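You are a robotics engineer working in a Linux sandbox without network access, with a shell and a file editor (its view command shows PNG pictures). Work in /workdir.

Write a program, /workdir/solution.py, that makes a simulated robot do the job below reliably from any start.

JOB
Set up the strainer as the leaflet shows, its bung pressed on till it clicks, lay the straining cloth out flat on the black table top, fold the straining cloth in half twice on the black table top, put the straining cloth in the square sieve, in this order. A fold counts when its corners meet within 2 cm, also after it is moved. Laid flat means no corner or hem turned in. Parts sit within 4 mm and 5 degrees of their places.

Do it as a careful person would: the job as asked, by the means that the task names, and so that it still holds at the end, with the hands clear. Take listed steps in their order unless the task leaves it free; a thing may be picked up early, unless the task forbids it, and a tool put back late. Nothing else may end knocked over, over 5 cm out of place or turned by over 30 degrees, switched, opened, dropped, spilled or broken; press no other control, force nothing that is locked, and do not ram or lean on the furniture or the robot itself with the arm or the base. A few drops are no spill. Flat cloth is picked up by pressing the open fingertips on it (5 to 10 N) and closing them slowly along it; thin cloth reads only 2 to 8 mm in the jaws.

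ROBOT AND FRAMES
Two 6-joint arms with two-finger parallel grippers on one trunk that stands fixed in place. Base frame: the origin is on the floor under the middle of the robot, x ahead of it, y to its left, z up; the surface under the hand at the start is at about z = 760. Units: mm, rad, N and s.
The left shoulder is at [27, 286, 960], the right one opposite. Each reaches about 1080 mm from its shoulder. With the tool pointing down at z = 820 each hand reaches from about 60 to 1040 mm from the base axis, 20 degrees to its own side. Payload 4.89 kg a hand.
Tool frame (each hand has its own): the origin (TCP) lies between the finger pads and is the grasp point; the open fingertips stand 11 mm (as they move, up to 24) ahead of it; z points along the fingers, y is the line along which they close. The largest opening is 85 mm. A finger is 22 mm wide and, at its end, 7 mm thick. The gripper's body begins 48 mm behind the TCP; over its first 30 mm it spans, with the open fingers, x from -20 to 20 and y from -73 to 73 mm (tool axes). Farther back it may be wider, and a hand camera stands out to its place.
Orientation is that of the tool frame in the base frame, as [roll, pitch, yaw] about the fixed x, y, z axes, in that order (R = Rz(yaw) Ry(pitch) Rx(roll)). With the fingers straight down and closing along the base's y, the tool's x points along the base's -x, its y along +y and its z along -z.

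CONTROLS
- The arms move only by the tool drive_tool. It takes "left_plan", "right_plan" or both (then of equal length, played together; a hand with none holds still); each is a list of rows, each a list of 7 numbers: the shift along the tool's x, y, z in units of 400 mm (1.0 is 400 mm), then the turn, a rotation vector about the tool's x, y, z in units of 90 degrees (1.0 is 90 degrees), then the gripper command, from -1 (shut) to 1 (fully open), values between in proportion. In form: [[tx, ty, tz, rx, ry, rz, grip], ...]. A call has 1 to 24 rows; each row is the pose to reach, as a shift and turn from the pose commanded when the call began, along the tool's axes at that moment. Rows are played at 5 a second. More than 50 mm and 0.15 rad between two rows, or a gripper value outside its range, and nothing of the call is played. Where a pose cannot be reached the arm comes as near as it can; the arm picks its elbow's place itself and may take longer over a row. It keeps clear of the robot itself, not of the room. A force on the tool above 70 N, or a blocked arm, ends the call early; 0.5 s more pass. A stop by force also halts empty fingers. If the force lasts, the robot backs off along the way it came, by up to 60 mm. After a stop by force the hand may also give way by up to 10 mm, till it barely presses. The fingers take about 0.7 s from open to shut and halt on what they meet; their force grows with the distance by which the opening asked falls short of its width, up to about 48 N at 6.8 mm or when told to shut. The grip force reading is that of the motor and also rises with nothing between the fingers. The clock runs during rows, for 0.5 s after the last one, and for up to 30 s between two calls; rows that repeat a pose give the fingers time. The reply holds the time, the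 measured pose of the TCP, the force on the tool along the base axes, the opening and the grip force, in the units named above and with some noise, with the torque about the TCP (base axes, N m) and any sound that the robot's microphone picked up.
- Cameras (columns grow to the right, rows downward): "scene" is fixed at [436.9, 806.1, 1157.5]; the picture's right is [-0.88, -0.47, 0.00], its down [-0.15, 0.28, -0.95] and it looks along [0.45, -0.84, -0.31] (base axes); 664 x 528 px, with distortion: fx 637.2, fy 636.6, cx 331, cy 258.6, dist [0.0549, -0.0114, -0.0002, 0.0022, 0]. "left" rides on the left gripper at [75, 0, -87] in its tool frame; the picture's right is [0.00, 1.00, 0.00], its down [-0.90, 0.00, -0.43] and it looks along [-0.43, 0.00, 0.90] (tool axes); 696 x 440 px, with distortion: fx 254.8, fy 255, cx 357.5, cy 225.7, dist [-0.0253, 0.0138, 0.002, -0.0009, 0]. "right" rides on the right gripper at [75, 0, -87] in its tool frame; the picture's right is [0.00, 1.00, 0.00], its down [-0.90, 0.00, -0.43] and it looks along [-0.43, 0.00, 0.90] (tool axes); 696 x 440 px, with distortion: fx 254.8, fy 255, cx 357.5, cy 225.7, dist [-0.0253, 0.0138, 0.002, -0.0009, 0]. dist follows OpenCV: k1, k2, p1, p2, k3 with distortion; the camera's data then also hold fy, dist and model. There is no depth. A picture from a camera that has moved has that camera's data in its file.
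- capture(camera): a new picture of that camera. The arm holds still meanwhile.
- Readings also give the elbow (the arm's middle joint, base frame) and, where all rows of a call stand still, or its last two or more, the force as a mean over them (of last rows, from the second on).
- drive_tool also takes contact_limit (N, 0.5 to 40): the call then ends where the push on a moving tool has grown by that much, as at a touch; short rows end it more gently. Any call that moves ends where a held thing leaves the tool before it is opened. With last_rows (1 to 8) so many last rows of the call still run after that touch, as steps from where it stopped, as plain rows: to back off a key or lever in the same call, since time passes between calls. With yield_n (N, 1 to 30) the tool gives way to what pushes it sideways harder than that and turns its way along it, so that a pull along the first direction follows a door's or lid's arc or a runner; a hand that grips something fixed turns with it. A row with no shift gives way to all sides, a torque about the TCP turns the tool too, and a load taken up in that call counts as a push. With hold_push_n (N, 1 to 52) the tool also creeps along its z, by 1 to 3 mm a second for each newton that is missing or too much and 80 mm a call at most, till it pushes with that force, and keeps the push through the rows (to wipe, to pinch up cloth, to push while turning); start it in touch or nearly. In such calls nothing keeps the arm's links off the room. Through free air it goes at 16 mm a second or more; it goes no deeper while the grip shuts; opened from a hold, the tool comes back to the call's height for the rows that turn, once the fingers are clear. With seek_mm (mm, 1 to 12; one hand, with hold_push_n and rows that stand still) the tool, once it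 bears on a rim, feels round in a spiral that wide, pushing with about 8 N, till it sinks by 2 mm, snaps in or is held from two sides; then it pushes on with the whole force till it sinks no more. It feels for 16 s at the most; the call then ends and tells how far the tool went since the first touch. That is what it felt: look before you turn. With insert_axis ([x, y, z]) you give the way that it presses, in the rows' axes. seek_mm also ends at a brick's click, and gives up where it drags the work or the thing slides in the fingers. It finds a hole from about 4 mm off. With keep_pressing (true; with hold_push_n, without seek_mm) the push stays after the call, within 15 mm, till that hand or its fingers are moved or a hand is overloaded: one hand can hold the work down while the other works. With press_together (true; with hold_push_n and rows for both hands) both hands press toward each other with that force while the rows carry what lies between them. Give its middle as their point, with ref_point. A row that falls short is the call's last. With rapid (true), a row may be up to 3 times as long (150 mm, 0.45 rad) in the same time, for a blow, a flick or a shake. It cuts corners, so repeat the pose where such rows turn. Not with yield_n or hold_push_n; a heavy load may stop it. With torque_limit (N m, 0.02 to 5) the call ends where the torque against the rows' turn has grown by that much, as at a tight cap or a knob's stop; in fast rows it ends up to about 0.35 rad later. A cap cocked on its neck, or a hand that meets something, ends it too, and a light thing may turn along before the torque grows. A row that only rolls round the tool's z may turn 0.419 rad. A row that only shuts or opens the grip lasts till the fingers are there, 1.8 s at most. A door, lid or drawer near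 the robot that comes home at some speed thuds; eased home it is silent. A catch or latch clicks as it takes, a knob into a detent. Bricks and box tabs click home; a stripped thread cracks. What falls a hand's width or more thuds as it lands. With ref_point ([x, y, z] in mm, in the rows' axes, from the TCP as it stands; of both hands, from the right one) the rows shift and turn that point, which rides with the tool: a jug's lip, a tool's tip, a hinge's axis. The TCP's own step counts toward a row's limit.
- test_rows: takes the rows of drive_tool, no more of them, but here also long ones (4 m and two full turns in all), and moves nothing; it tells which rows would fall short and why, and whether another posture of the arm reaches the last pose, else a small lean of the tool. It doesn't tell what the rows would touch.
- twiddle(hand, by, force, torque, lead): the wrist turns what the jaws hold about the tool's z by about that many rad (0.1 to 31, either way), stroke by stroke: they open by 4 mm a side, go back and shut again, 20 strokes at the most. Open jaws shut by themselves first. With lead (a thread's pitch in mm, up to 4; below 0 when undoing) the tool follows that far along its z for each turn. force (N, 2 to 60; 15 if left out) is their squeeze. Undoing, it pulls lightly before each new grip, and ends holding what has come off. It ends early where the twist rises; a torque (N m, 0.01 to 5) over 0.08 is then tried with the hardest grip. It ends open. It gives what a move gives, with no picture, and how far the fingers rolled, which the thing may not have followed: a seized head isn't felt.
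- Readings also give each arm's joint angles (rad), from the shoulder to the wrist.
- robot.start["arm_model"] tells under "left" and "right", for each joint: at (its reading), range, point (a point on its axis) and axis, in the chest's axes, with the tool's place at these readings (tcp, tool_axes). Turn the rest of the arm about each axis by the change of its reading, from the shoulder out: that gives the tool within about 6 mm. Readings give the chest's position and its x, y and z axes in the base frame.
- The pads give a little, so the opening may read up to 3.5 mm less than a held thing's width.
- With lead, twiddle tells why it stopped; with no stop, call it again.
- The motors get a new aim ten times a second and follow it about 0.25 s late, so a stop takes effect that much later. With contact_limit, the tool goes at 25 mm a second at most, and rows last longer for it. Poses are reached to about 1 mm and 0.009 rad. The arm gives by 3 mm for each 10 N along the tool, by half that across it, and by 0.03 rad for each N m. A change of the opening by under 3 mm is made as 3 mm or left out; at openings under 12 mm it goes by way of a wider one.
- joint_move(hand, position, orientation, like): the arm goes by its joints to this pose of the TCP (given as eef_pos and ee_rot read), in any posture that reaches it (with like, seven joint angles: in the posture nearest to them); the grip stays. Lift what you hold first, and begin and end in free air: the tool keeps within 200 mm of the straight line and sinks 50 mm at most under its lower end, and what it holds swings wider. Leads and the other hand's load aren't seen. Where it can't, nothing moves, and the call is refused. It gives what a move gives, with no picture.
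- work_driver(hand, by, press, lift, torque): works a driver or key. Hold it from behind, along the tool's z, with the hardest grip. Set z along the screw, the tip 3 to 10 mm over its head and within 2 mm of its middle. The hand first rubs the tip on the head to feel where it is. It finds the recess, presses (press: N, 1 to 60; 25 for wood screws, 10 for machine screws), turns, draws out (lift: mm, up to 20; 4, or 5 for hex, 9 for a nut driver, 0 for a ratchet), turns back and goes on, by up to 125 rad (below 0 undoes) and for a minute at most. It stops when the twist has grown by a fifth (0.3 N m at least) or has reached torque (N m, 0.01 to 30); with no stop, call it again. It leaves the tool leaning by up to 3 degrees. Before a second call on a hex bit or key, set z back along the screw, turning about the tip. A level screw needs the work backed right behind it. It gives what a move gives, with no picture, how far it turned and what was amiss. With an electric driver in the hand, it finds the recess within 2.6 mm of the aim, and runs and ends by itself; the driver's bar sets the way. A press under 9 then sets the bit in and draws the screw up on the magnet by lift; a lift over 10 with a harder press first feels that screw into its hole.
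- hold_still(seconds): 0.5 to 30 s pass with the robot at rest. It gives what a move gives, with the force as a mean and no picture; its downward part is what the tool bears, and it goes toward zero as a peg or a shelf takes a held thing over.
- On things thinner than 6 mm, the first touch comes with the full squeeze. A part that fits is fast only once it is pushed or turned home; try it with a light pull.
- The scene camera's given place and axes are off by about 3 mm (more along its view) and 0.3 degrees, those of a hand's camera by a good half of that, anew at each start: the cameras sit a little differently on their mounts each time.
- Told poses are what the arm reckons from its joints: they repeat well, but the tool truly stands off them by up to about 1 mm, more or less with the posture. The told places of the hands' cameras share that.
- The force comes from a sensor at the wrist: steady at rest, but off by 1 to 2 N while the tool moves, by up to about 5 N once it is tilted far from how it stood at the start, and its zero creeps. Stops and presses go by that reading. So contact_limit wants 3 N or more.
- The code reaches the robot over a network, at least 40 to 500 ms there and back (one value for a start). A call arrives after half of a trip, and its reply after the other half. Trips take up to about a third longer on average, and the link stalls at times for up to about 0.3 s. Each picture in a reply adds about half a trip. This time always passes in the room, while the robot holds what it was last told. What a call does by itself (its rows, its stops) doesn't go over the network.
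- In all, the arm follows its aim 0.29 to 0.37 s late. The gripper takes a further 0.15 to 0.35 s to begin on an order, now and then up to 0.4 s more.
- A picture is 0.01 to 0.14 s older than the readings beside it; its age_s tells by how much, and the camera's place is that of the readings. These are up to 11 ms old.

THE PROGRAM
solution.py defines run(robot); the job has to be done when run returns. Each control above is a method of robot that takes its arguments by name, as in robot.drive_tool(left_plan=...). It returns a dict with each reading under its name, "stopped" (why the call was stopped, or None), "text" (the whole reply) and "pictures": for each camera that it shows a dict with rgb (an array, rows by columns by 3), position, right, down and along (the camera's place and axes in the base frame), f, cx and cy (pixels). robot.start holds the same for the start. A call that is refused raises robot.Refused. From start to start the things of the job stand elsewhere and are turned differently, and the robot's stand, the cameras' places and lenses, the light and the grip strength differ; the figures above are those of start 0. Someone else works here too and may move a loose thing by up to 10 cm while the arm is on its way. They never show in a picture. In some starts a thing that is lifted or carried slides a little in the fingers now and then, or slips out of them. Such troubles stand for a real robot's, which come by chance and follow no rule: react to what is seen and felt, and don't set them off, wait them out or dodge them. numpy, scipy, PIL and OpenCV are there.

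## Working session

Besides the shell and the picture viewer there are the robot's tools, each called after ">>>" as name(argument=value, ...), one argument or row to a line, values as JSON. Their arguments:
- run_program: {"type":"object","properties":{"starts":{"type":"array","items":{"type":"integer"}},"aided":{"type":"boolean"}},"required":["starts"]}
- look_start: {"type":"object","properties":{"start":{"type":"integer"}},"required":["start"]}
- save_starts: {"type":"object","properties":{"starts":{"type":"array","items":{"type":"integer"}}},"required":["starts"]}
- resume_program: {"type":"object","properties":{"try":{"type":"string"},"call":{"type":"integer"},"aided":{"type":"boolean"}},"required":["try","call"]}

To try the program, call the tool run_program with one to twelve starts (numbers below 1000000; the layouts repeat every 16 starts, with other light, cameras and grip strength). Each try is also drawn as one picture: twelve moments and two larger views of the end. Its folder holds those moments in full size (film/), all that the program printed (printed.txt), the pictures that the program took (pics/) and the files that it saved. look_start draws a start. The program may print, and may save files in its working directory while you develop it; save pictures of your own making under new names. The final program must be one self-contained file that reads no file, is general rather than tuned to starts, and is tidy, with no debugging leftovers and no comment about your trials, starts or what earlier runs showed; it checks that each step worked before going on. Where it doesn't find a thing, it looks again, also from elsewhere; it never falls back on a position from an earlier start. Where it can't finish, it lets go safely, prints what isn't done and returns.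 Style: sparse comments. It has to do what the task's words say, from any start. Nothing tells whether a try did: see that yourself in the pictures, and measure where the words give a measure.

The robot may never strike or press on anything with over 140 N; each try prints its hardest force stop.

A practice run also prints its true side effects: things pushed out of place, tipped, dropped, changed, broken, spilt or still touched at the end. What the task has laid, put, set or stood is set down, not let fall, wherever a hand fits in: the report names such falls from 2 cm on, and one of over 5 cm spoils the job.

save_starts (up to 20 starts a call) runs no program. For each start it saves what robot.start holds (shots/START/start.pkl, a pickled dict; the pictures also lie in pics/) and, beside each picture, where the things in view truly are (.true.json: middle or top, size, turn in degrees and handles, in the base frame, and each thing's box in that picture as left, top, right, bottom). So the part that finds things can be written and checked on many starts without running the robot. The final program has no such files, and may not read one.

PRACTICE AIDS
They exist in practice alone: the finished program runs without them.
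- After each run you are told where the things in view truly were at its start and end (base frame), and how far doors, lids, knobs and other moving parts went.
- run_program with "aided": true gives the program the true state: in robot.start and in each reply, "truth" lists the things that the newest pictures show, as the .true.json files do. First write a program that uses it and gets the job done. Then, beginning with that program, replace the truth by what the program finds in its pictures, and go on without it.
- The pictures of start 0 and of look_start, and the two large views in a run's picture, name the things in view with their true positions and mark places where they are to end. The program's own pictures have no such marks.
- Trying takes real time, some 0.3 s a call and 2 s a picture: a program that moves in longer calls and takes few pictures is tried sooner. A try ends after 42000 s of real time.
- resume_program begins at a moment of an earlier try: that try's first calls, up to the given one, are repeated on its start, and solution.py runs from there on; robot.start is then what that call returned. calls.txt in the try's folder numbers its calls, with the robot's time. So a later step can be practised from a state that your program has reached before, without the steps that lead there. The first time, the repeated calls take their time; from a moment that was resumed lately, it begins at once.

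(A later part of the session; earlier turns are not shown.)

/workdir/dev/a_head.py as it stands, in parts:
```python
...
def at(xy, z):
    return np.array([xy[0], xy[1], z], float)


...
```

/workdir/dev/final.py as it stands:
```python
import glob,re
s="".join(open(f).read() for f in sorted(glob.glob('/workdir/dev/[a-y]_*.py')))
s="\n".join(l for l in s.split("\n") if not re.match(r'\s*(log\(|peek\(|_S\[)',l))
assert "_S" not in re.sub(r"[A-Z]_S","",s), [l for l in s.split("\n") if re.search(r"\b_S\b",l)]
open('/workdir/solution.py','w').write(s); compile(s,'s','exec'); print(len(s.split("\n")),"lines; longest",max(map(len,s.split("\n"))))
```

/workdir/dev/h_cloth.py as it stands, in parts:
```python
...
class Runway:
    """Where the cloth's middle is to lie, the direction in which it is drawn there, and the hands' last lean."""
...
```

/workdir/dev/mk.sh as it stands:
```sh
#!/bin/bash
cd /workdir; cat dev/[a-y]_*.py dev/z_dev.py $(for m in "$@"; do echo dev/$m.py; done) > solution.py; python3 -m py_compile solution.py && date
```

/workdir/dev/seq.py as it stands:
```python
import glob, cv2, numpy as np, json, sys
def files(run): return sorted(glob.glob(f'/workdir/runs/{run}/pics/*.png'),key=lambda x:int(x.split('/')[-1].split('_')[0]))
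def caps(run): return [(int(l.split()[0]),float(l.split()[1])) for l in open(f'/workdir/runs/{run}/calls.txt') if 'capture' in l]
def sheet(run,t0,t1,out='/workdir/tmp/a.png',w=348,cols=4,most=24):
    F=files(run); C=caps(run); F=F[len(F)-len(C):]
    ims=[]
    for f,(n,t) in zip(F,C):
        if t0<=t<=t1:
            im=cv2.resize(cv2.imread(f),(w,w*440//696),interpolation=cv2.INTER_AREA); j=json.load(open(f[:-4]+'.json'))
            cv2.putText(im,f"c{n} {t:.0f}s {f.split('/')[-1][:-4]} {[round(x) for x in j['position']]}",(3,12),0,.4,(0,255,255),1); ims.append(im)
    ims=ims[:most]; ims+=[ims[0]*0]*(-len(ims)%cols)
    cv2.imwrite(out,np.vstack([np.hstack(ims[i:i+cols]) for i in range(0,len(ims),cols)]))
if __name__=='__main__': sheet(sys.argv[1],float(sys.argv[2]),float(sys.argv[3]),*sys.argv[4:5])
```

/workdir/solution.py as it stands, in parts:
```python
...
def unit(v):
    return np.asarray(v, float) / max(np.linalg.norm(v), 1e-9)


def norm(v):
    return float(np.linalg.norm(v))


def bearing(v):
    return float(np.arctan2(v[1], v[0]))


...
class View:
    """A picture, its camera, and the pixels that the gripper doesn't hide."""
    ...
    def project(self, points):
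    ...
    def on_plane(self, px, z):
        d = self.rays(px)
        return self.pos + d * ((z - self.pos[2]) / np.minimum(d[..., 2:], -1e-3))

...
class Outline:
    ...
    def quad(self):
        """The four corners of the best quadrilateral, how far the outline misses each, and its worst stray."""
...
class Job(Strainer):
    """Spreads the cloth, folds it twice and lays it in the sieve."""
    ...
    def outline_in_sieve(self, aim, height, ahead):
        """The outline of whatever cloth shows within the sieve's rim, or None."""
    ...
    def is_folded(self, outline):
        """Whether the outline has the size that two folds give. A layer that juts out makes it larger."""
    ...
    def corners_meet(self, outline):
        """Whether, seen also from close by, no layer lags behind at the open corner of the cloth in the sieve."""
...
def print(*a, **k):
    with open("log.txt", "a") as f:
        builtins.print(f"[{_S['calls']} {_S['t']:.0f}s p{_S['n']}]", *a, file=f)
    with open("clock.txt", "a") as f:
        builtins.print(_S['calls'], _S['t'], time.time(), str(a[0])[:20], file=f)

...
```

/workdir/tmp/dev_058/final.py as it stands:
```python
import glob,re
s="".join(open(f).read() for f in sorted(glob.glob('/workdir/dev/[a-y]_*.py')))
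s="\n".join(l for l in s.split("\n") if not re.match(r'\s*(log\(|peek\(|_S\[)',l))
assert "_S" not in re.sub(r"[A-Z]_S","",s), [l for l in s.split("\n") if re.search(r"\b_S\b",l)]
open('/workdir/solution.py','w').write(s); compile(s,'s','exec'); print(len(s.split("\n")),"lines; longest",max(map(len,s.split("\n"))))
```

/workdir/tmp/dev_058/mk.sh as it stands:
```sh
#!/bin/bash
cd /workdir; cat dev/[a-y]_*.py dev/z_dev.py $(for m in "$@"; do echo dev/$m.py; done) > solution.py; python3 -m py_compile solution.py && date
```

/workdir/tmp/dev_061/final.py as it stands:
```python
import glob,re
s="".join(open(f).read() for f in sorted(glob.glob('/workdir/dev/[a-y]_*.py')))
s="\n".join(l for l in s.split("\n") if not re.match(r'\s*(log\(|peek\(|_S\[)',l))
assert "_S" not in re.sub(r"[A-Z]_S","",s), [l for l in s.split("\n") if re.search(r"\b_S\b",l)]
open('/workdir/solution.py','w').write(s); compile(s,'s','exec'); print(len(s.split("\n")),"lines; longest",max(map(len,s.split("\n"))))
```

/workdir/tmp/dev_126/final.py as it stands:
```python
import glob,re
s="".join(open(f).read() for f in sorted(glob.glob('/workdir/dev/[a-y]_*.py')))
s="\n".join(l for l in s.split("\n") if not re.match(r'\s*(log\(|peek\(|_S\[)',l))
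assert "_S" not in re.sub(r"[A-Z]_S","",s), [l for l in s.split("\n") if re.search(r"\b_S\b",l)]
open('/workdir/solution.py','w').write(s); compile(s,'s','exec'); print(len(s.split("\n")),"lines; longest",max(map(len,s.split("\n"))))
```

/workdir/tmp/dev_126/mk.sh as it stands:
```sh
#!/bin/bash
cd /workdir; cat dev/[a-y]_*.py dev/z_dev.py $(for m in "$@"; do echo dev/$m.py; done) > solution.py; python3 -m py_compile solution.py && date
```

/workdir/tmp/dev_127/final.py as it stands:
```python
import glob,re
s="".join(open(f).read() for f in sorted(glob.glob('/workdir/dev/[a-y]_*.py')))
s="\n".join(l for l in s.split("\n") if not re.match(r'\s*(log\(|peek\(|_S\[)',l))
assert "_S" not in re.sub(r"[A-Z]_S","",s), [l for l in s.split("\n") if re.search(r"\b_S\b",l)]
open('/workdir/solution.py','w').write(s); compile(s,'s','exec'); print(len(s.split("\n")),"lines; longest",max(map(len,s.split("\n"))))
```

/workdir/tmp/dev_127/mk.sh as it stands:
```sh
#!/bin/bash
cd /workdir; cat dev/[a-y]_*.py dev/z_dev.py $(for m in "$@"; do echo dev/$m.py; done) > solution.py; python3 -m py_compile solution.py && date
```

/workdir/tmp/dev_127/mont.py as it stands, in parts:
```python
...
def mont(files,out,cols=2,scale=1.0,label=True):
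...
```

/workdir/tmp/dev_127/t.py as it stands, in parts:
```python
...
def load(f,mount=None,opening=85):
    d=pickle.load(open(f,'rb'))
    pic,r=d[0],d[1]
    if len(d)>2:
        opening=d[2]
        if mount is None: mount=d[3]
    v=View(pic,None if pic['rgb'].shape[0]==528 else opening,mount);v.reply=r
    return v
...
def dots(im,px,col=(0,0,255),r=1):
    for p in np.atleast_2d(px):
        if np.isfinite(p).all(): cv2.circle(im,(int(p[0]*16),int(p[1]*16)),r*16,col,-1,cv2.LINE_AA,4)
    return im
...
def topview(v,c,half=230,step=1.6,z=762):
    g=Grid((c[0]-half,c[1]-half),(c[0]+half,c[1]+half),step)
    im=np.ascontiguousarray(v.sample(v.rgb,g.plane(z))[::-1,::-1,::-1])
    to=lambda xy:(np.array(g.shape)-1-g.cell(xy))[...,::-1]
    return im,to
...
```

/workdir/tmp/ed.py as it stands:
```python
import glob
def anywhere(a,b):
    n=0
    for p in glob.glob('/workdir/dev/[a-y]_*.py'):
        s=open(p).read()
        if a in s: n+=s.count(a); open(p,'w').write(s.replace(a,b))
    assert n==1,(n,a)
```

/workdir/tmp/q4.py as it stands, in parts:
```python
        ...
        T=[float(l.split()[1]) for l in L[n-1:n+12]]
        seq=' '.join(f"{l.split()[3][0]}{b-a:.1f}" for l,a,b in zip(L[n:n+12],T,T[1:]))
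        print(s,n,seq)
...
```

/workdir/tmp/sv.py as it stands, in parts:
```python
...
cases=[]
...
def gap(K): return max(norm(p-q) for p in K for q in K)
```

View /workdir/tmp/b.png

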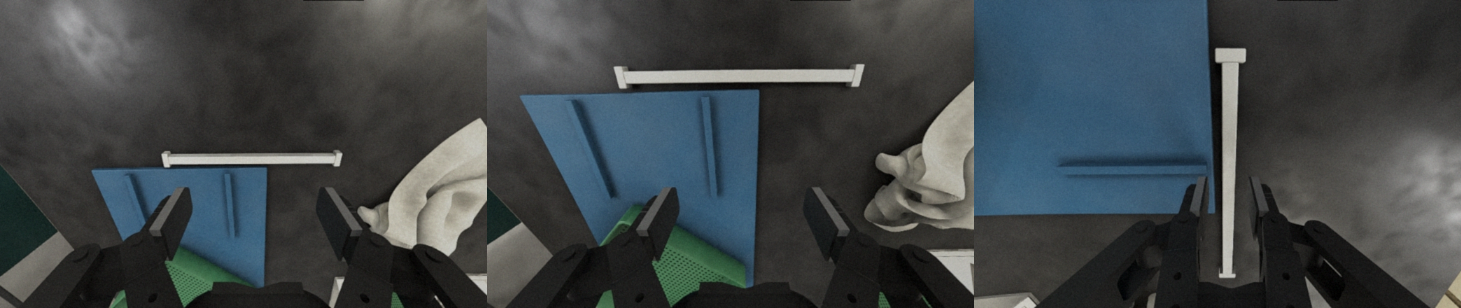

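```bash
cd /workdir; cat > tmp/e7.py <<'EOF'
exec(open('/workdir/tmp/ed.py').read())
anywhere("score -= 60 * brushing + 200 * snagging\n","score -= 60 * brushing + 700 * snagging\n")
anywhere('''                for _ in range(8):
                    cell = np.unravel_index(np.argmax(total), grid.shape)
                    found.append(Runway(total[cell] - 500 * snagging[cell], at(''','''                for pardon in [0] * 4 + [700] * 7:
                    cell = np.unravel_index(np.argmax(total + pardon * snagging), grid.shape)
                    found.append(Runway(total[cell], at(''')
anywhere('"""Places for laying down a rectangle, the best first."""','"""Places for laying down a rectangle, the best first. Some whose lead-in crosses the strainer are kept as a last resort."""')
anywhere("np.radians([0, 10, -10, 20, -20, 30, -30])","np.radians([0, 10, -10, 20, 30])")
EOF
python3 tmp/e7.py; dev/mk.sh m8; for P in 0 1; do (P=$P OMP_NUM_THREADS=1 dev/py < tmp/k3.py | grep -v -E "^(plan|pinched|span|lay|slants|STATE|bare)" > tmp/k3_$P.txt) & done; wait; sort -n tmp/k3_?.txt | sed "s/, ('put_in_sieve', {'clear': -31})//"
```

```text
0 (array([440., -98.]), -0.0, (0.8, 0.7), 0.7) [504. 112.] 1.59 [('put_in_sieve', {'clear': -31})]
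1 (array([494., -20.]), 0.17, (0.8, 0.7), 0.7) [520. 198.] 0.68 [('fold_once', {'slack': -2}), ('release_crease', {'slack': -23})]
2 (array([ 350., -143.]), -0.0, (0.8, 0.55), 0.55) [414.  67.] 0.53 [('fold_once', {'slack': -3}), ('grip_corner', {'slack': -2}), ('grip_fold', {'slack': -9})]
3 (array([438., -86.]), -0.0, (0.8, 0.7), 0.7) [501. 124.] 1.39 [('release_crease', {'slack': -7})]
4 (array([461., -68.]), 0.17, (0.8, 0.7), 0.7) [487. 150.] -0.12 [('release_crease', {'slack': -7})]
5 (array([426., -83.]), -0.0, (0.8, 0.7), 0.7) [489. 127.] 0.82 [('release_crease', {'slack': -18})]
6 (array([446., -43.]), 0.52, (0.8, 0.7), 0.7) [396. 171.] -0.08 [('turn_over', {'gap': 28})]
7 (array([374., -95.]), 0.17, (0.8, 0.7), 0.4) [400. 123.] 0.17 [('fold_once', {'slack': -3}), ('release_crease', {'slack': -12})]
8 (array([436., -67.]), 0.35, (0.8, 0.7), 0.7) [423. 152.] 0.06 [('release_crease', {'slack': -3})]
9 (array([420., -95.]), -0.0, (0.8, 0.7), 0.7) [483. 115.] -0.08 [('release_crease', {'slack': -12})]
10 (array([ 392., -134.]), -0.0, (0.8, 0.7), 0.7) [456.  76.] 1.67 [('put_in_sieve', {'clear': -31})]
11 (array([437., -98.]), 0.17, (0.8, 0.7), 0.7) [463. 120.] 0.32 [('put_in_sieve', {'clear': -31})]
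12 (array([491., -38.]), 0.17, (0.8, 0.7), 0.7) [517. 180.] 0.21 [('release_crease', {'slack': -11})]
13 (array([420., -95.]), -0.0, (0.8, 0.7), 0.7) [483. 115.] -0.3 [('release_crease', {'slack': -12})]
14 (array([ 428., -125.]), -0.0, (0.7, 0.7), 0.7) [492.  85.] 1.14 [('put_in_sieve', {'clear': -31})]
15 (array([469.,   2.]), 0.35, (0.8, 0.55), 0.25) [456. 221.] -0.1 [('fold_once', {'slack': -2}), ('release_crease', {'slack': -13})]
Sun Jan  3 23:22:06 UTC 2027
```

```bash
cd /workdir; python3 dev/final.py; python3 -m pyflakes solution.py 2>&1 | head; awk 'length>140' solution.py; grep -n -E "log\(|peek\(|_S\[" solution.py | grep -v "np.log(" ; python3 - <<'EOF'
import symtable,builtins
src=open('/workdir/solution.py').read(); g={}; exec(src,g)
def walk(t):
    for s in t.get_symbols():
        if s.is_global() and s.is_referenced() and s.get_name() not in g and not hasattr(builtins,s.get_name()): print('undefined',s.get_name(),t.get_name())
    for c in t.get_children(): walk(c)
walk(symtable.symtable(src,'s','exec'))
EOF
cat > tmp/q6.py <<'EOF'
exec(open('/workdir/tmp/sv.py').read())
import importlib.util
sp=importlib.util.spec_from_file_location('s','/workdir/solution.py'); S=importlib.util.module_from_spec(sp); sys.modules['s']=S; sp.loader.exec_module(S)
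class A: pass
for name,v,sv,K in cases[:9]:
    job=S.Job.__new__(S.Job); job.sieve=sv; job.arms=A(); job.arms.inspect=lambda *a: v; job.arms.base={'left':np.array([60,420,0.])}
    o=job.outline_in_sieve(sv,1,1); c=o.quad()[0]
    k=int(np.argmin(np.linalg.norm(c-K.mean(0)[:2],axis=1)))
    job.crease=at(unit(c[k-1]-c[k]),0)
    print(name,int(name)%16,round(gap(K)),round(bearing(job.crease),2),job.is_folded(o),job.corners_meet(o))
EOF
dev/py < tmp/q6.py; wc -l solution.py; diff <(cat tmp/solution_129.py) solution.py | grep -c '^>' ; cp solution.py tmp/solution_131.py
```

```text
2721 lines; longest 140
python3.13: No module named pyflakes
1008 0 11 1.58 True True
1009 1 22 0.64 True False
1011 3 26 1.37 True False
1013 5 7 0.86 True True
1014 6 21 -0.11 True False
1015 7 13 0.15 True True
1016 8 7 0.06 True True
1017 9 19 -0.16 True False
1019 11 19 0.39 True True
2720 solution.py
103
```

>>> run_program(
  starts=[1020,1021,1022,1023,1025,1026,1027,1028,1030,1033,1034,1035],
)

```text
start 1020: the program ran to its end; ended at 794 s after 370 calls; force stops 0; side effects: none; picture: runs/131_start1020/film.png
truly, at the start (base frame, mm): straining pan middle [727.0, 451.0, 790.0], turned 103.0 degrees; support bar middle [528.0, -228.0, 781.0], turned -103.0 degrees; support bar middle [572.0, -239.0, 781.0], turned -103.0 degrees; support bar middle [617.0, -250.0, 781.0], turned -103.0 degrees; square sieve middle [807.0, -313.0, 786.0], turned 33.0 degrees; drain bung middle [527.0, 192.0, 772.0], turned -175.0 degrees; straining cloth middle [718.0, 46.0, 780.0], its own corners [[692.0, 30.0, 761.0], [756.0, -39.0, 761.0], [773.0, 38.0, 816.0], [611.0, 144.0, 761.0]], 23% lying open; black table top top [725.0, 100.0, 760.0], turned 0.0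 degrees; square sieve top [807.0, -313.0, 772.0], turned 33.0 degrees; sieve board middle [691.0, -268.0, 768.0], turned -103.0 degrees; aluminium guide bar middle [750.0, 630.0, 769.0], turned -2.0 degrees
truly, at the end (base frame, mm): straining pan middle [727.0, 451.0, 790.0], turned 103.0 degrees; support bar middle [660.0, 436.0, 803.0], turned -77.0 degrees; support bar middle [728.0, 451.0, 803.0], turned -78.0 degrees; support bar middle [796.0, 466.0, 803.0], turned -78.0 degrees; square sieve middle [728.0, 451.0, 827.0], turned 12.0 degrees; straining cloth middle [723.0, 448.0, 816.0], its own corners [[637.0, 500.0, 815.0], [634.0, 504.0, 815.0], [641.0, 509.0, 819.0], [634.0, 502.0, 814.0]], 26% lying open; black table top top [725.0, 100.0, 760.0], turned 0.0 degrees; square sieve top [728.0, 451.0, 813.0], turned 102.0 degrees; aluminium guide bar middle [750.0, 630.0, 769.0], turned -2.0 degrees; sieve board middle [691.0, -268.0, 768.0], turned -103.0 degrees
The job is done.

start 1021: the program ran to its end; ended at 717 s after 321 calls; force stops 0; side effects: none; picture: runs/131_start1021/film.png
truly, at the start (base frame, mm): straining pan middle [719.0, 371.0, 790.0], turned -17.0 degrees; support bar middle [494.0, -309.0, 781.0], turned -85.0 degrees; support bar middle [540.0, -305.0, 781.0], turned -85.0 degrees; support bar middle [585.0, -301.0, 781.0], turned -85.0 degrees; square sieve middle [774.0, -347.0, 786.0], turned -131.0 degrees; drain bung middle [423.0, 261.0, 772.0], turned -119.0 degrees; straining cloth middle [659.0, 8.0, 782.0], its own corners [[626.0, -18.0, 761.0], [708.0, -55.0, 761.0], [724.0, 2.0, 818.0], [543.0, 118.0, 761.0]], 26% lying open; black table top top [675.0, 100.0, 760.0],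 turned 0.0 degrees; square sieve top [774.0, -347.0, 772.0], turned -131.0 degrees; sieve board middle [661.0, -294.0, 768.0], turned -85.0 degrees
truly, at the end (base frame, mm): straining pan middle [718.0, 371.0, 790.0], turned -17.0 degrees; support bar middle [699.0, 304.0, 803.0], turned 163.0 degrees; support bar middle [719.0, 371.0, 803.0], turned -17.0 degrees; support bar middle [739.0, 439.0, 803.0], turned -17.0 degrees; square sieve middle [721.0, 372.0, 827.0], turned 163.0 degrees; straining cloth middle [726.0, 367.0, 815.0], its own corners [[680.0, 461.0, 816.0], [678.0, 456.0, 824.0], [670.0, 454.0, 816.0], [671.0, 458.0, 816.0]], 26% lying open; black table top top [675.0, 100.0, 760.0], turned 0.0 degrees; square sieve top [721.0, 372.0, 813.0], turned -17.0 degrees; aluminium guide bar middle [700.0, 630.0, 769.0], turned -2.0 degrees; sieve board middle [661.0, -294.0, 768.0], turned -85.0 degrees
the bung: the fingers didn't get hold of it
The job is done.

start 1022: the program ran to its end; ended at 823 s after 380 calls; force stops 0; side effects: none; picture: runs/131_start1022/film.png
truly, at the start (base frame, mm): straining pan middle [761.0, 275.0, 790.0], turned -25.0 degrees; support bar middle [647.0, -467.0, 781.0], turned -83.0 degrees; support bar middle [692.0, -462.0, 781.0], turned -83.0 degrees; support bar middle [738.0, -457.0, 781.0], turned -83.0 degrees; square sieve middle [923.0, -453.0, 786.0], turned -20.0 degrees; drain bung middle [536.0, 3.0, 772.0], turned 159.0 degrees; straining cloth middle [807.0, -68.0, 777.0], its own corners [[798.0, -100.0, 761.0], [885.0, -118.0, 761.0], [905.0, -25.0, 761.0], [662.0, -38.0, 761.0]], 32% lying open; black table top top [775.0, -50.0, 760.0], turned 0.0 degrees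; square sieve top [923.0, -453.0, 772.0], turned -20.0 degrees
truly, at the end (base frame, mm): straining pan middle [761.0, 275.0, 790.0], turned -25.0 degrees; support bar middle [731.0, 212.0, 803.0], turned 155.0 degrees; support bar middle [762.0, 276.0, 803.0], turned -25.0 degrees; support bar middle [791.0, 338.0, 803.0], turned -25.0 degrees; square sieve middle [762.0, 275.0, 827.0], turned -25.0 degrees; straining cloth middle [771.0, 280.0, 816.0], its own corners [[678.0, 243.0, 814.0], [678.0, 245.0, 813.0], [668.0, 246.0, 819.0], [669.0, 243.0, 814.0]], 27% lying open; black table top top [775.0, -50.0, 760.0], turned 0.0 degrees; square sieve top [762.0, 275.0, 813.0], turned -25.0 degrees; aluminium guide bar middle [800.0, 480.0, 769.0], turned -2.0 degrees; strainer leaflet middle [1065.0, 7.0, 893.0], turned -90.0 degrees
the bars: stopped in row 5 (left hand): the held thing left the tool; the commanded pose is now the measured one
The job is done.

start 1023: the program ran to its end; ended at 2442 s after 1014 calls; force stops 0; side effects: none; picture: runs/131_start1023/film.png
truly, at the start (base frame, mm): straining pan middle [678.0, 359.0, 790.0], turned 85.0 degrees; support bar middle [358.0, -166.0, 781.0], turned -95.0 degrees; support bar middle [404.0, -170.0, 781.0], turned -95.0 degrees; support bar middle [450.0, -175.0, 781.0], turned -95.0 degrees; square sieve middle [673.0, -222.0, 786.0], turned -9.0 degrees; drain bung middle [418.0, 138.0, 772.0], turned 112.0 degrees; straining cloth middle [678.0, 65.0, 781.0], its own corners [[641.0, 51.0, 761.0], [699.0, -25.0, 760.0], [730.0, 62.0, 802.0], [581.0, 173.0, 761.0]], 21% lying open; black table top top [625.0, 100.0, 760.0], turned 0.0 degrees; square sieve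 top [673.0, -222.0, 772.0], turned -9.0 degrees; sieve board middle [525.0, -182.0, 768.0], turned -95.0 degrees; aluminium guide bar middle [650.0, 630.0, 769.0], turned -2.0 degrees
truly, at the end (base frame, mm): straining pan middle [678.0, 359.0, 790.0], turned 85.0 degrees; support bar middle [748.0, 352.0, 803.0], turned -95.0 degrees; support bar middle [678.0, 359.0, 803.0], turned -95.0 degrees; support bar middle [609.0, 364.0, 803.0], turned -95.0 degrees; square sieve middle [679.0, 358.0, 827.0], turned -5.0 degrees; straining cloth middle [448.0, 146.0, 768.0], its own corners [[424.0, 297.0, 790.0], [564.0, 49.0, 763.0], [571.0, 39.0, 766.0], [414.0, 284.0, 778.0]], 44% lying open; black table top top [625.0, 100.0, 760.0], turned 0.0 degrees; square sieve top [679.0, 358.0, 813.0], turned 85.0 degrees; aluminium guide bar middle [650.0, 630.0, 769.0], turned -2.0 degrees; strainer leaflet middle [920.0, 94.0, 893.0], turned -92.0 degrees; sieve board middle [525.0, -182.0, 768.0], turned -95.0 degrees
the bars: stopped in row 6 (left hand): the held thing left the tool; the commanded pose is now the measured one
the bars: stopped in row 6 (left hand): the held thing left the tool; the commanded pose is now the measured one
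the bars: stopped in row 5 (left hand): the held thing left the tool; the commanded pose is now the measured one
the cloth: the left hand can't get there
the cloth: the left hand can't get there
the cloth: the fingers didn't get hold of the cloth
the cloth: the second fold couldn't be begun
the cloth: the second fold couldn't be begun
the cloth: the second fold couldn't be begun
the cloth: the second fold couldn't be begun
the cloth: the second fold couldn't be begun
the cloth: the second fold couldn't be begun
the cloth: the second fold couldn't be begun
the cloth: the second fold couldn't be begun
the cloth: the second fold couldn't be begun
the cloth: the second fold couldn't be begun
the cloth: the second fold couldn't be begun
Stopped: no success with the cloth. Not done: spread the cloth, fold it twice and put it in the sieve.

start 1025: the program ran to its end; ended at 802 s after 382 calls; force stops 0; side effects: none; picture: runs/131_start1025/film.png
truly, at the start (base frame, mm): straining pan middle [667.0, 469.0, 790.0], turned -141.0 degrees; support bar middle [472.0, -221.0, 781.0], turned -104.0 degrees; support bar middle [516.0, -232.0, 781.0], turned -104.0 degrees; support bar middle [561.0, -243.0, 781.0], turned -104.0 degrees; square sieve middle [766.0, -334.0, 786.0], turned -81.0 degrees; drain bung middle [481.0, 263.0, 772.0], turned 53.0 degrees; straining cloth middle [673.0, 99.0, 778.0], its own corners [[666.0, 79.0, 761.0], [748.0, 36.0, 774.0], [768.0, 136.0, 761.0], [573.0, 140.0, 761.0]], 28% lying open; black table top top [675.0, 150.0, 760.0], turned 0.0 degrees; square sieve top [766.0, -334.0, 772.0], turned -81.0 degrees; sieve board middle [635.0, -261.0, 768.0], turned -104.0 degrees; aluminium guide bar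 middle [700.0, 680.0, 769.0], turned -2.0 degrees
truly, at the end (base frame, mm): straining pan middle [667.0, 469.0, 790.0], turned -141.0 degrees; support bar middle [711.0, 415.0, 803.0], turned -141.0 degrees; support bar middle [666.0, 468.0, 803.0], turned -141.0 degrees; support bar middle [622.0, 523.0, 803.0], turned -141.0 degrees; square sieve middle [668.0, 468.0, 827.0], turned -51.0 degrees; straining cloth middle [674.0, 472.0, 816.0], its own corners [[570.0, 486.0, 814.0], [573.0, 488.0, 822.0], [571.0, 478.0, 821.0], [567.0, 479.0, 816.0]], 26% lying open; black table top top [675.0, 150.0, 760.0], turned 0.0 degrees; square sieve top [668.0, 468.0, 813.0], turned -141.0 degrees; aluminium guide bar middle [700.0, 680.0, 769.0], turned -2.0 degrees; sieve board middle [635.0, -261.0, 768.0], turned -104.0 degrees
the cloth: the fingers didn't get hold of the cloth
The job is done.

start 1026: the program ran to its end; ended at 1184 s after 552 calls; force stops 0; side effects: none; picture: runs/131_start1026/film.png
truly, at the start (base frame, mm): straining pan middle [644.0, 215.0, 790.0], turned -148.0 degrees; support bar middle [463.0, -385.0, 781.0], turned -103.0 degrees; support bar middle [507.0, -395.0, 781.0], turned -103.0 degrees; support bar middle [552.0, -406.0, 781.0], turned -103.0 degrees; square sieve middle [790.0, -474.0, 786.0], turned -160.0 degrees; drain bung middle [479.0, -12.0, 772.0], turned 13.0 degrees; straining cloth middle [682.0, -127.0, 779.0], its own corners [[639.0, -157.0, 761.0], [704.0, -183.0, 761.0], [796.0, -110.0, 761.0], [562.0, -32.0, 761.0]], 35% lying open; black table top top [675.0, -50.0, 760.0], turned 0.0 degrees; square sieve top [790.0, -474.0, 772.0], turned -160.0 degrees; sieve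 board middle [626.0, -423.0, 768.0], turned -103.0 degrees
truly, at the end (base frame, mm): straining pan middle [643.0, 214.0, 790.0], turned -148.0 degrees; support bar middle [679.0, 154.0, 803.0], turned -149.0 degrees; support bar middle [643.0, 214.0, 803.0], turned -149.0 degrees; support bar middle [607.0, 273.0, 803.0], turned -148.0 degrees; square sieve middle [643.0, 213.0, 827.0], turned -149.0 degrees; straining cloth middle [650.0, 212.0, 816.0], its own corners [[546.0, 232.0, 817.0], [547.0, 231.0, 816.0], [550.0, 242.0, 814.0], [550.0, 239.0, 818.0]], 26% lying open; black table top top [675.0, -50.0, 760.0], turned 0.0 degrees; square sieve top [643.0, 213.0, 813.0], turned -149.0 degrees; sieve board middle [627.0, -423.0, 768.0], turned -103.0 degrees; aluminium guide bar middle [700.0, 480.0, 769.0], turned -2.0 degrees; strainer leaflet middle [949.0, 23.0, 893.0], turned -88.0 degrees
the sieve: stopped in row 6 (right hand): the held thing left the tool; the commanded pose is now the measured one
the sieve: stopped in row 3 (right hand): the held thing left the tool; the commanded pose is now the measured one
the cloth: the fingers didn't get hold of the cloth
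the cloth: the fingers didn't get hold of the cloth
the cloth: the fingers didn't get hold of the cloth
The job is done.

start 1027: the program ran to its end; ended at 829 s after 334 calls; force stops 0; side effects: none; picture: runs/131_start1027/film.png
truly, at the start (base frame, mm): straining pan middle [806.0, 313.0, 790.0], turned 170.0 degrees; support bar middle [518.0, -417.0, 781.0], turned -77.0 degrees; support bar middle [563.0, -406.0, 781.0], turned -77.0 degrees; support bar middle [608.0, -396.0, 781.0], turned -77.0 degrees; square sieve middle [835.0, -387.0, 786.0], turned -166.0 degrees; drain bung middle [940.0, 148.0, 772.0], turned 103.0 degrees; straining cloth middle [765.0, -6.0, 777.0], its own corners [[744.0, -32.0, 761.0], [857.0, -81.0, 776.0], [890.0, 14.0, 762.0], [640.0, 73.0, 761.0]], 33% lying open; black table top top [775.0, 50.0, 760.0], turned 0.0 degrees; square sieve top [835.0, -387.0, 772.0], turned -166.0 degrees; sieve board middle [682.0, -378.0, 768.0], turned -77.0 degrees; aluminium guide bar middle [800.0, 580.0, 769.0], turned -2.0 degrees
truly, at the end (base frame, mm): straining pan middle [806.0, 313.0, 790.0], turned 170.0 degrees; support bar middle [794.0, 244.0, 803.0], turned -9.0 degrees; support bar middle [806.0, 314.0, 803.0], turned 171.0 degrees; support bar middle [818.0, 382.0, 803.0], turned 171.0 degrees; square sieve middle [805.0, 316.0, 827.0], turned 170.0 degrees; straining cloth middle [807.0, 321.0, 815.0], its own corners [[718.0, 263.0, 814.0], [722.0, 259.0, 815.0], [728.0, 255.0, 815.0], [724.0, 258.0, 814.0]], 26% lying open; black table top top [775.0, 50.0, 760.0], turned 0.0 degrees; square sieve top [805.0, 316.0, 813.0], turned 170.0 degrees; sieve board middle [682.0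, -378.0, 768.0], turned -77.0 degrees; aluminium guide bar middle [800.0, 580.0, 769.0], turned -2.0 degrees; strainer leaflet middle [1074.0, 44.0, 893.0], turned -91.0 degrees
the bars: stopped in row 3 (left hand): the held thing left the tool; the commanded pose is now the measured one
the sieve: stopped in row 3 (left hand): the held thing left the tool; the commanded pose is now the measured one
The job is done.

start 1028: the program ran to its end; ended at 638 s after 282 calls; force stops 0; side effects: none; picture: runs/131_start1028/film.png
truly, at the start (base frame, mm): straining pan middle [678.0, 451.0, 790.0], turned -97.0 degrees; support bar middle [609.0, -246.0, 781.0], turned -97.0 degrees; support bar middle [654.0, -251.0, 781.0], turned -97.0 degrees; support bar middle [700.0, -257.0, 781.0], turned -97.0 degrees; square sieve middle [865.0, -310.0, 786.0], turned 130.0 degrees; drain bung middle [600.0, -11.0, 772.0], turned 85.0 degrees; straining cloth middle [728.0, 100.0, 778.0], its own corners [[706.0, 78.0, 761.0], [768.0, 29.0, 761.0], [807.0, 184.0, 761.0], [571.0, 154.0, 762.0]], 36% lying open; black table top top [725.0, 150.0, 760.0], turned 0.0 degrees; square sieve top [865.0, -310.0, 772.0], turned 130.0 degrees; sieve board middle [775.0, -266.0, 768.0], turned -97.0 degrees
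truly, at the end (base frame, mm): straining pan middle [678.0, 451.0, 790.0], turned -97.0 degrees; support bar middle [748.0, 443.0, 803.0], turned -97.0 degrees; support bar middle [677.0, 450.0, 803.0], turned -97.0 degrees; support bar middle [609.0, 458.0, 803.0], turned -97.0 degrees; square sieve middle [679.0, 450.0, 827.0], turned 173.0 degrees; straining cloth middle [687.0, 446.0, 816.0], its own corners [[628.0, 533.0, 814.0], [628.0, 535.0, 817.0], [628.0, 534.0, 815.0], [626.0, 533.0, 814.0]], 26% lying open; black table top top [725.0, 150.0, 760.0], turned 0.0 degrees; square sieve top [679.0, 450.0, 813.0], turned -97.0 degrees; aluminium guide bar middle [750.0, 680.0, 769.0], turned -2.0 degrees
The job is done.

start 1030: the program ran to its end; ended at 973 s after 418 calls; force stops 0; side effects: none; picture: runs/131_start1030/film.png
truly, at the start (base frame, mm): straining pan middle [732.0, 388.0, 790.0], turned 85.0 degrees; support bar middle [487.0, -219.0, 781.0], turned -92.0 degrees; support bar middle [533.0, -220.0, 781.0], turned -92.0 degrees; support bar middle [579.0, -222.0, 781.0], turned -92.0 degrees; square sieve middle [795.0, -268.0, 786.0], turned 28.0 degrees; drain bung middle [538.0, 76.0, 772.0], turned 91.0 degrees; straining cloth middle [727.0, 66.0, 778.0], its own corners [[698.0, 46.0, 761.0], [735.0, -33.0, 761.0], [803.0, 112.0, 761.0], [623.0, 154.0, 761.0]], 32% lying open; black table top top [675.0, 150.0, 760.0], turned 0.0 degrees; square sieve top [795.0, -268.0, 772.0], turned 28.0 degrees; sieve board middle [655.0, -224.0, 768.0], turned -92.0 degrees; aluminium guide bar middle [700.0, 680.0, 769.0], turned -2.0 degrees
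truly, at the end (base frame, mm): straining pan middle [732.0, 388.0, 790.0], turned 85.0 degrees; support bar middle [802.0, 382.0, 803.0], turned -95.0 degrees; support bar middle [732.0, 388.0, 803.0], turned -95.0 degrees; support bar middle [663.0, 394.0, 803.0], turned -95.0 degrees; square sieve middle [733.0, 387.0, 827.0], turned -5.0 degrees; straining cloth middle [739.0, 385.0, 816.0], its own corners [[670.0, 465.0, 815.0], [682.0, 447.0, 820.0], [669.0, 464.0, 814.0], [669.0, 459.0, 814.0]], 26% lying open; black table top top [675.0, 150.0, 760.0], turned 0.0 degrees; square sieve top [733.0, 387.0, 813.0], turned 85.0 degrees; aluminium guide bar middle [700.0, 680.0, 769.0], turned -2.0 degrees; sieve board middle [655.0, -224.0, 768.0], turned -92.0 degrees; strainer leaflet middle [979.0, 130.0, 893.0], turned -90.0 degrees
the bars: stopped in row 3 (left hand): the held thing left the tool; the commanded pose is now the measured one
the cloth: stopped in row 10 (right hand): the held thing left the tool; the commanded pose is now the measured one
The job is done.

start 1033: the program ran to its end; ended at 752 s after 357 calls; force stops 0; side effects: none; picture: runs/131_start1033/film.png
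truly, at the start (base frame, mm): straining pan middle [709.0, 381.0, 790.0], turned 85.0 degrees; support bar middle [436.0, -344.0, 781.0], turned -92.0 degrees; support bar middle [481.0, -345.0, 781.0], turned -92.0 degrees; support bar middle [527.0, -347.0, 781.0], turned -92.0 degrees; square sieve middle [721.0, -437.0, 786.0], turned -57.0 degrees; drain bung middle [530.0, 333.0, 772.0], turned -34.0 degrees; straining cloth middle [670.0, -17.0, 781.0], its own corners [[660.0, -47.0, 767.0], [764.0, -8.0, 774.0], [735.0, 29.0, 761.0], [525.0, -21.0, 761.0]], 28% lying open; black table top top [625.0, 50.0, 760.0], turned 0.0 degrees; square sieve top [721.0, -437.0, 772.0], turned -57.0 degrees; sieve board middle [603.0, -349.0, 768.0], turned -92.0 degrees; aluminium guide bar middle [650.0, 580.0, 769.0], turned -2.0 degrees; strainer leaflet middle [916.0, -45.0, 893.0], turned -89.0 degrees
truly, at the end (base frame, mm): straining pan middle [709.0, 381.0, 790.0], turned 85.0 degrees; support bar middle [780.0, 376.0, 803.0], turned -95.0 degrees; support bar middle [710.0, 381.0, 803.0], turned -95.0 degrees; support bar middle [640.0, 387.0, 803.0], turned -95.0 degrees; square sieve middle [709.0, 380.0, 827.0], turned -95.0 degrees; straining cloth middle [720.0, 371.0, 816.0], its own corners [[658.0, 447.0, 814.0], [644.0, 450.0, 815.0], [643.0, 449.0, 814.0], [651.0, 447.0, 814.0]], 26% lying open; black table top top [625.0, 50.0, 760.0], turned 0.0 degrees; square sieve top [709.0, 380.0, 813.0], turned 85.0 degrees; aluminium guide bar middle [650.0, 580.0, 769.0], turned -2.0 degrees; sieve board middle [603.0, -349.0, 768.0], turned -92.0 degrees
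the cloth: the fingers didn't get hold of the cloth
the cloth: the fingers didn't get hold of the cloth
The job is done.

start 1034: the program ran to its end; ended at 1704 s after 757 calls; force stops 0; side effects: none; picture: runs/131_start1034/film.png
truly, at the start (base frame, mm): straining pan middle [518.0, 347.0, 790.0], turned 6.0 degrees; support bar middle [401.0, -375.0, 781.0], turned -80.0 degrees; support bar middle [446.0, -367.0, 781.0], turned -80.0 degrees; support bar middle [491.0, -358.0, 781.0], turned -80.0 degrees; square sieve middle [719.0, -381.0, 786.0], turned -30.0 degrees; drain bung middle [409.0, 85.0, 772.0], turned 19.0 degrees; straining cloth middle [664.0, 48.0, 779.0], its own corners [[634.0, 30.0, 761.0], [719.0, 2.0, 761.0], [773.0, 80.0, 761.0], [589.0, 144.0, 761.0]], 27% lying open; black table top top [625.0, 100.0, 760.0], turned 0.0 degrees; square sieve top [719.0, -381.0, 772.0], turned -30.0 degrees; sieve board middle [566.0, -345.0, 768.0], turned -80.0 degrees; strainer leaflet middle [868.0, 82.0, 893.0], turned -94.0 degrees; aluminium guide bar middle [650.0, 630.0, 769.0], turned -2.0 degrees
truly, at the end (base frame, mm): straining pan middle [518.0, 348.0, 790.0], turned 6.0 degrees; support bar middle [524.0, 278.0, 803.0], turned -174.0 degrees; support bar middle [518.0, 348.0, 803.0], turned -174.0 degrees; support bar middle [510.0, 417.0, 803.0], turned -174.0 degrees; square sieve middle [520.0, 351.0, 827.0], turned 5.0 degrees; straining cloth middle [525.0, 357.0, 816.0], its own corners [[457.0, 272.0, 815.0], [465.0, 276.0, 814.0], [460.0, 274.0, 819.0], [464.0, 273.0, 816.0]], 26% lying open; black table top top [625.0, 100.0, 760.0], turned 0.0 degrees; square sieve top [520.0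, 351.0, 813.0], turned 5.0 degrees; sieve board middle [566.0, -344.0, 768.0], turned -80.0 degrees; strainer leaflet middle [868.0, 82.0, 893.0], turned -94.0 degrees; aluminium guide bar middle [650.0, 630.0, 769.0], turned -2.0 degrees
the bars: stopped in row 2 (right hand): the held thing left the tool; the commanded pose is now the measured one
the cloth: the fingers didn't get hold of the cloth
the cloth: the second fold couldn't be begun
the cloth: the fingers didn't get hold of the cloth
the cloth: the fingers didn't get hold of the cloth
The job is done.

start 1035: the program ran to its end; ended at 701 s after 341 calls; force stops 0; side effects: none; picture: runs/131_start1035/film.png
truly, at the start (base frame, mm): straining pan middle [615.0, 437.0, 790.0], turned -71.0 degrees; support bar middle [498.0, -294.0, 781.0], turned -80.0 degrees; support bar middle [544.0, -286.0, 781.0], turned -80.0 degrees; support bar middle [589.0, -279.0, 781.0], turned -80.0 degrees; square sieve middle [813.0, -315.0, 786.0], turned -119.0 degrees; drain bung middle [418.0, 229.0, 772.0], turned -152.0 degrees; straining cloth middle [683.0, 138.0, 777.0], its own corners [[667.0, 110.0, 761.0], [775.0, 92.0, 787.0], [819.0, 157.0, 761.0], [609.0, 251.0, 761.0]], 36% lying open; black table top top [625.0, 150.0, 760.0], turned 0.0 degrees; square sieve top [813.0, -315.0, 772.0], turned -119.0 degrees; sieve board middle [664.0, -266.0, 768.0], turned -80.0 degrees; aluminium guide bar middle [650.0, 680.0, 769.0], turned -2.0 degrees
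truly, at the end (base frame, mm): straining pan middle [615.0, 437.0, 790.0], turned -71.0 degrees; support bar middle [550.0, 413.0, 803.0], turned -71.0 degrees; support bar middle [616.0, 437.0, 803.0], turned -71.0 degrees; support bar middle [682.0, 461.0, 803.0], turned -71.0 degrees; square sieve middle [616.0, 437.0, 827.0], turned -71.0 degrees; straining cloth middle [626.0, 432.0, 816.0], its own corners [[531.0, 477.0, 814.0], [531.0, 475.0, 816.0], [530.0, 477.0, 814.0], [530.0, 473.0, 814.0]], 26% lying open; black table top top [625.0, 150.0, 760.0], turned 0.0 degrees; square sieve top [616.0, 437.0, 813.0], turned -71.0 degrees; aluminium guide bar middle [650.0, 680.0, 769.0], turned -2.0 degrees; sieve board middle [664.0, -266.0, 768.0], turned -80.0 degrees
the bars: stopped in row 11 (right hand): the held thing left the tool; the commanded pose is now the measured one
the sieve: stopped in row 3 (right hand): the held thing left the tool; the commanded pose is now the measured one
The job is done.
```

```bash
cd /workdir; cmp solution.py tmp/solution_131.py && echo same
cat > tmp/q7.py <<'EOF'
from t import *
from seq import *
def V(f,op=85.0):
    j=json.load(open(f[:-4]+'.json')); j['rgb']=cv2.imread(f)[...,::-1].copy(); return View(j,op,np.zeros(6))
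run='131_start1023'; ims=[]
F=files(run); C=caps(run); F=F[len(F)-len(C):]
L=open(f'/workdir/runs/{run}/calls.txt').read().splitlines()
for i,(f,(n,t)) in enumerate(zip(F,C)):
    p=np.array(json.load(open(f[:-4]+'.json'))['position'])
    if 'left' in f and 1172<p[2]<1188 and t>400:
        T=[float(l.split()[1]) for l in L[n-1:n+6]]
        print(n,p.round(),' '.join(f"{l.split()[3][0]}{b-a:.1f}" for l,a,b in zip(L[n:n+6],T,T[1:])))
        v=V(f); im,to=topview(v,v.pos+[75,0,0],230,1.3)
        cv2.putText(im,f"{n}",(3,14),0,.5,(0,255,255),1); ims.append(im)
mont(ims[:12],'/workdir/tmp/a.png',4,1)
ims=[]
K=np.array([[670,465,815],[682,447,820],[669,464,814],[669,459,814.]])
for f in files('131_start1030')[-2:]:
    v=V(f); im,to=topview(v,[725,400,0],125,0.4,818)
    for k in K: dots(im,to(v.on_plane(v.project(k),818)),(0,0,255),2)
    ims.append(im)
mont(ims,'/workdir/tmp/b.png',2,1)
EOF
dev/py < tmp/q7.py; cat dev/py
```

```text
same
355 [ 367.  139. 1180.] d2.5 d2.8 d3.6 d2.8 c0.2 d2.8
486 [ 366.  140. 1180.] d2.4 d2.9 d3.6 d2.8 c0.2 d2.8
531 [ 368.  141. 1180.] d2.7 d2.8 d3.6 d2.8 c0.2 d2.8
576 [ 366.  140. 1180.] d2.4 d2.9 d3.6 d2.8 c0.1 d2.8
636 [ 366.  141. 1180.] d2.4 d2.8 d3.4 d2.9 c0.1 d2.8
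681 [ 367.  139. 1180.] d2.4 d2.9 d3.6 d2.8 c0.2 d2.7
726 [ 366.  140. 1180.] d2.9 d2.8 d3.6 d2.8 c0.2 d2.7
771 [ 367.  140. 1180.] d2.5 d2.9 d3.6 d2.8 c0.2 d2.8
883 [ 369.  140. 1180.] d2.5 d2.8 d3.7 d2.8 c0.1 d2.8
943 [ 366.  139. 1179.] d2.5 d2.8 d3.7 d2.8 c0.1 d2.8
1003 [ 366.  139. 1180.] d2.4 d2.9 d3.6 d2.8 c0.2 d2.8
#!/bin/bash
cd /workdir/dev; (echo "from t import *; from t import _S"; cat) | python3 -
```

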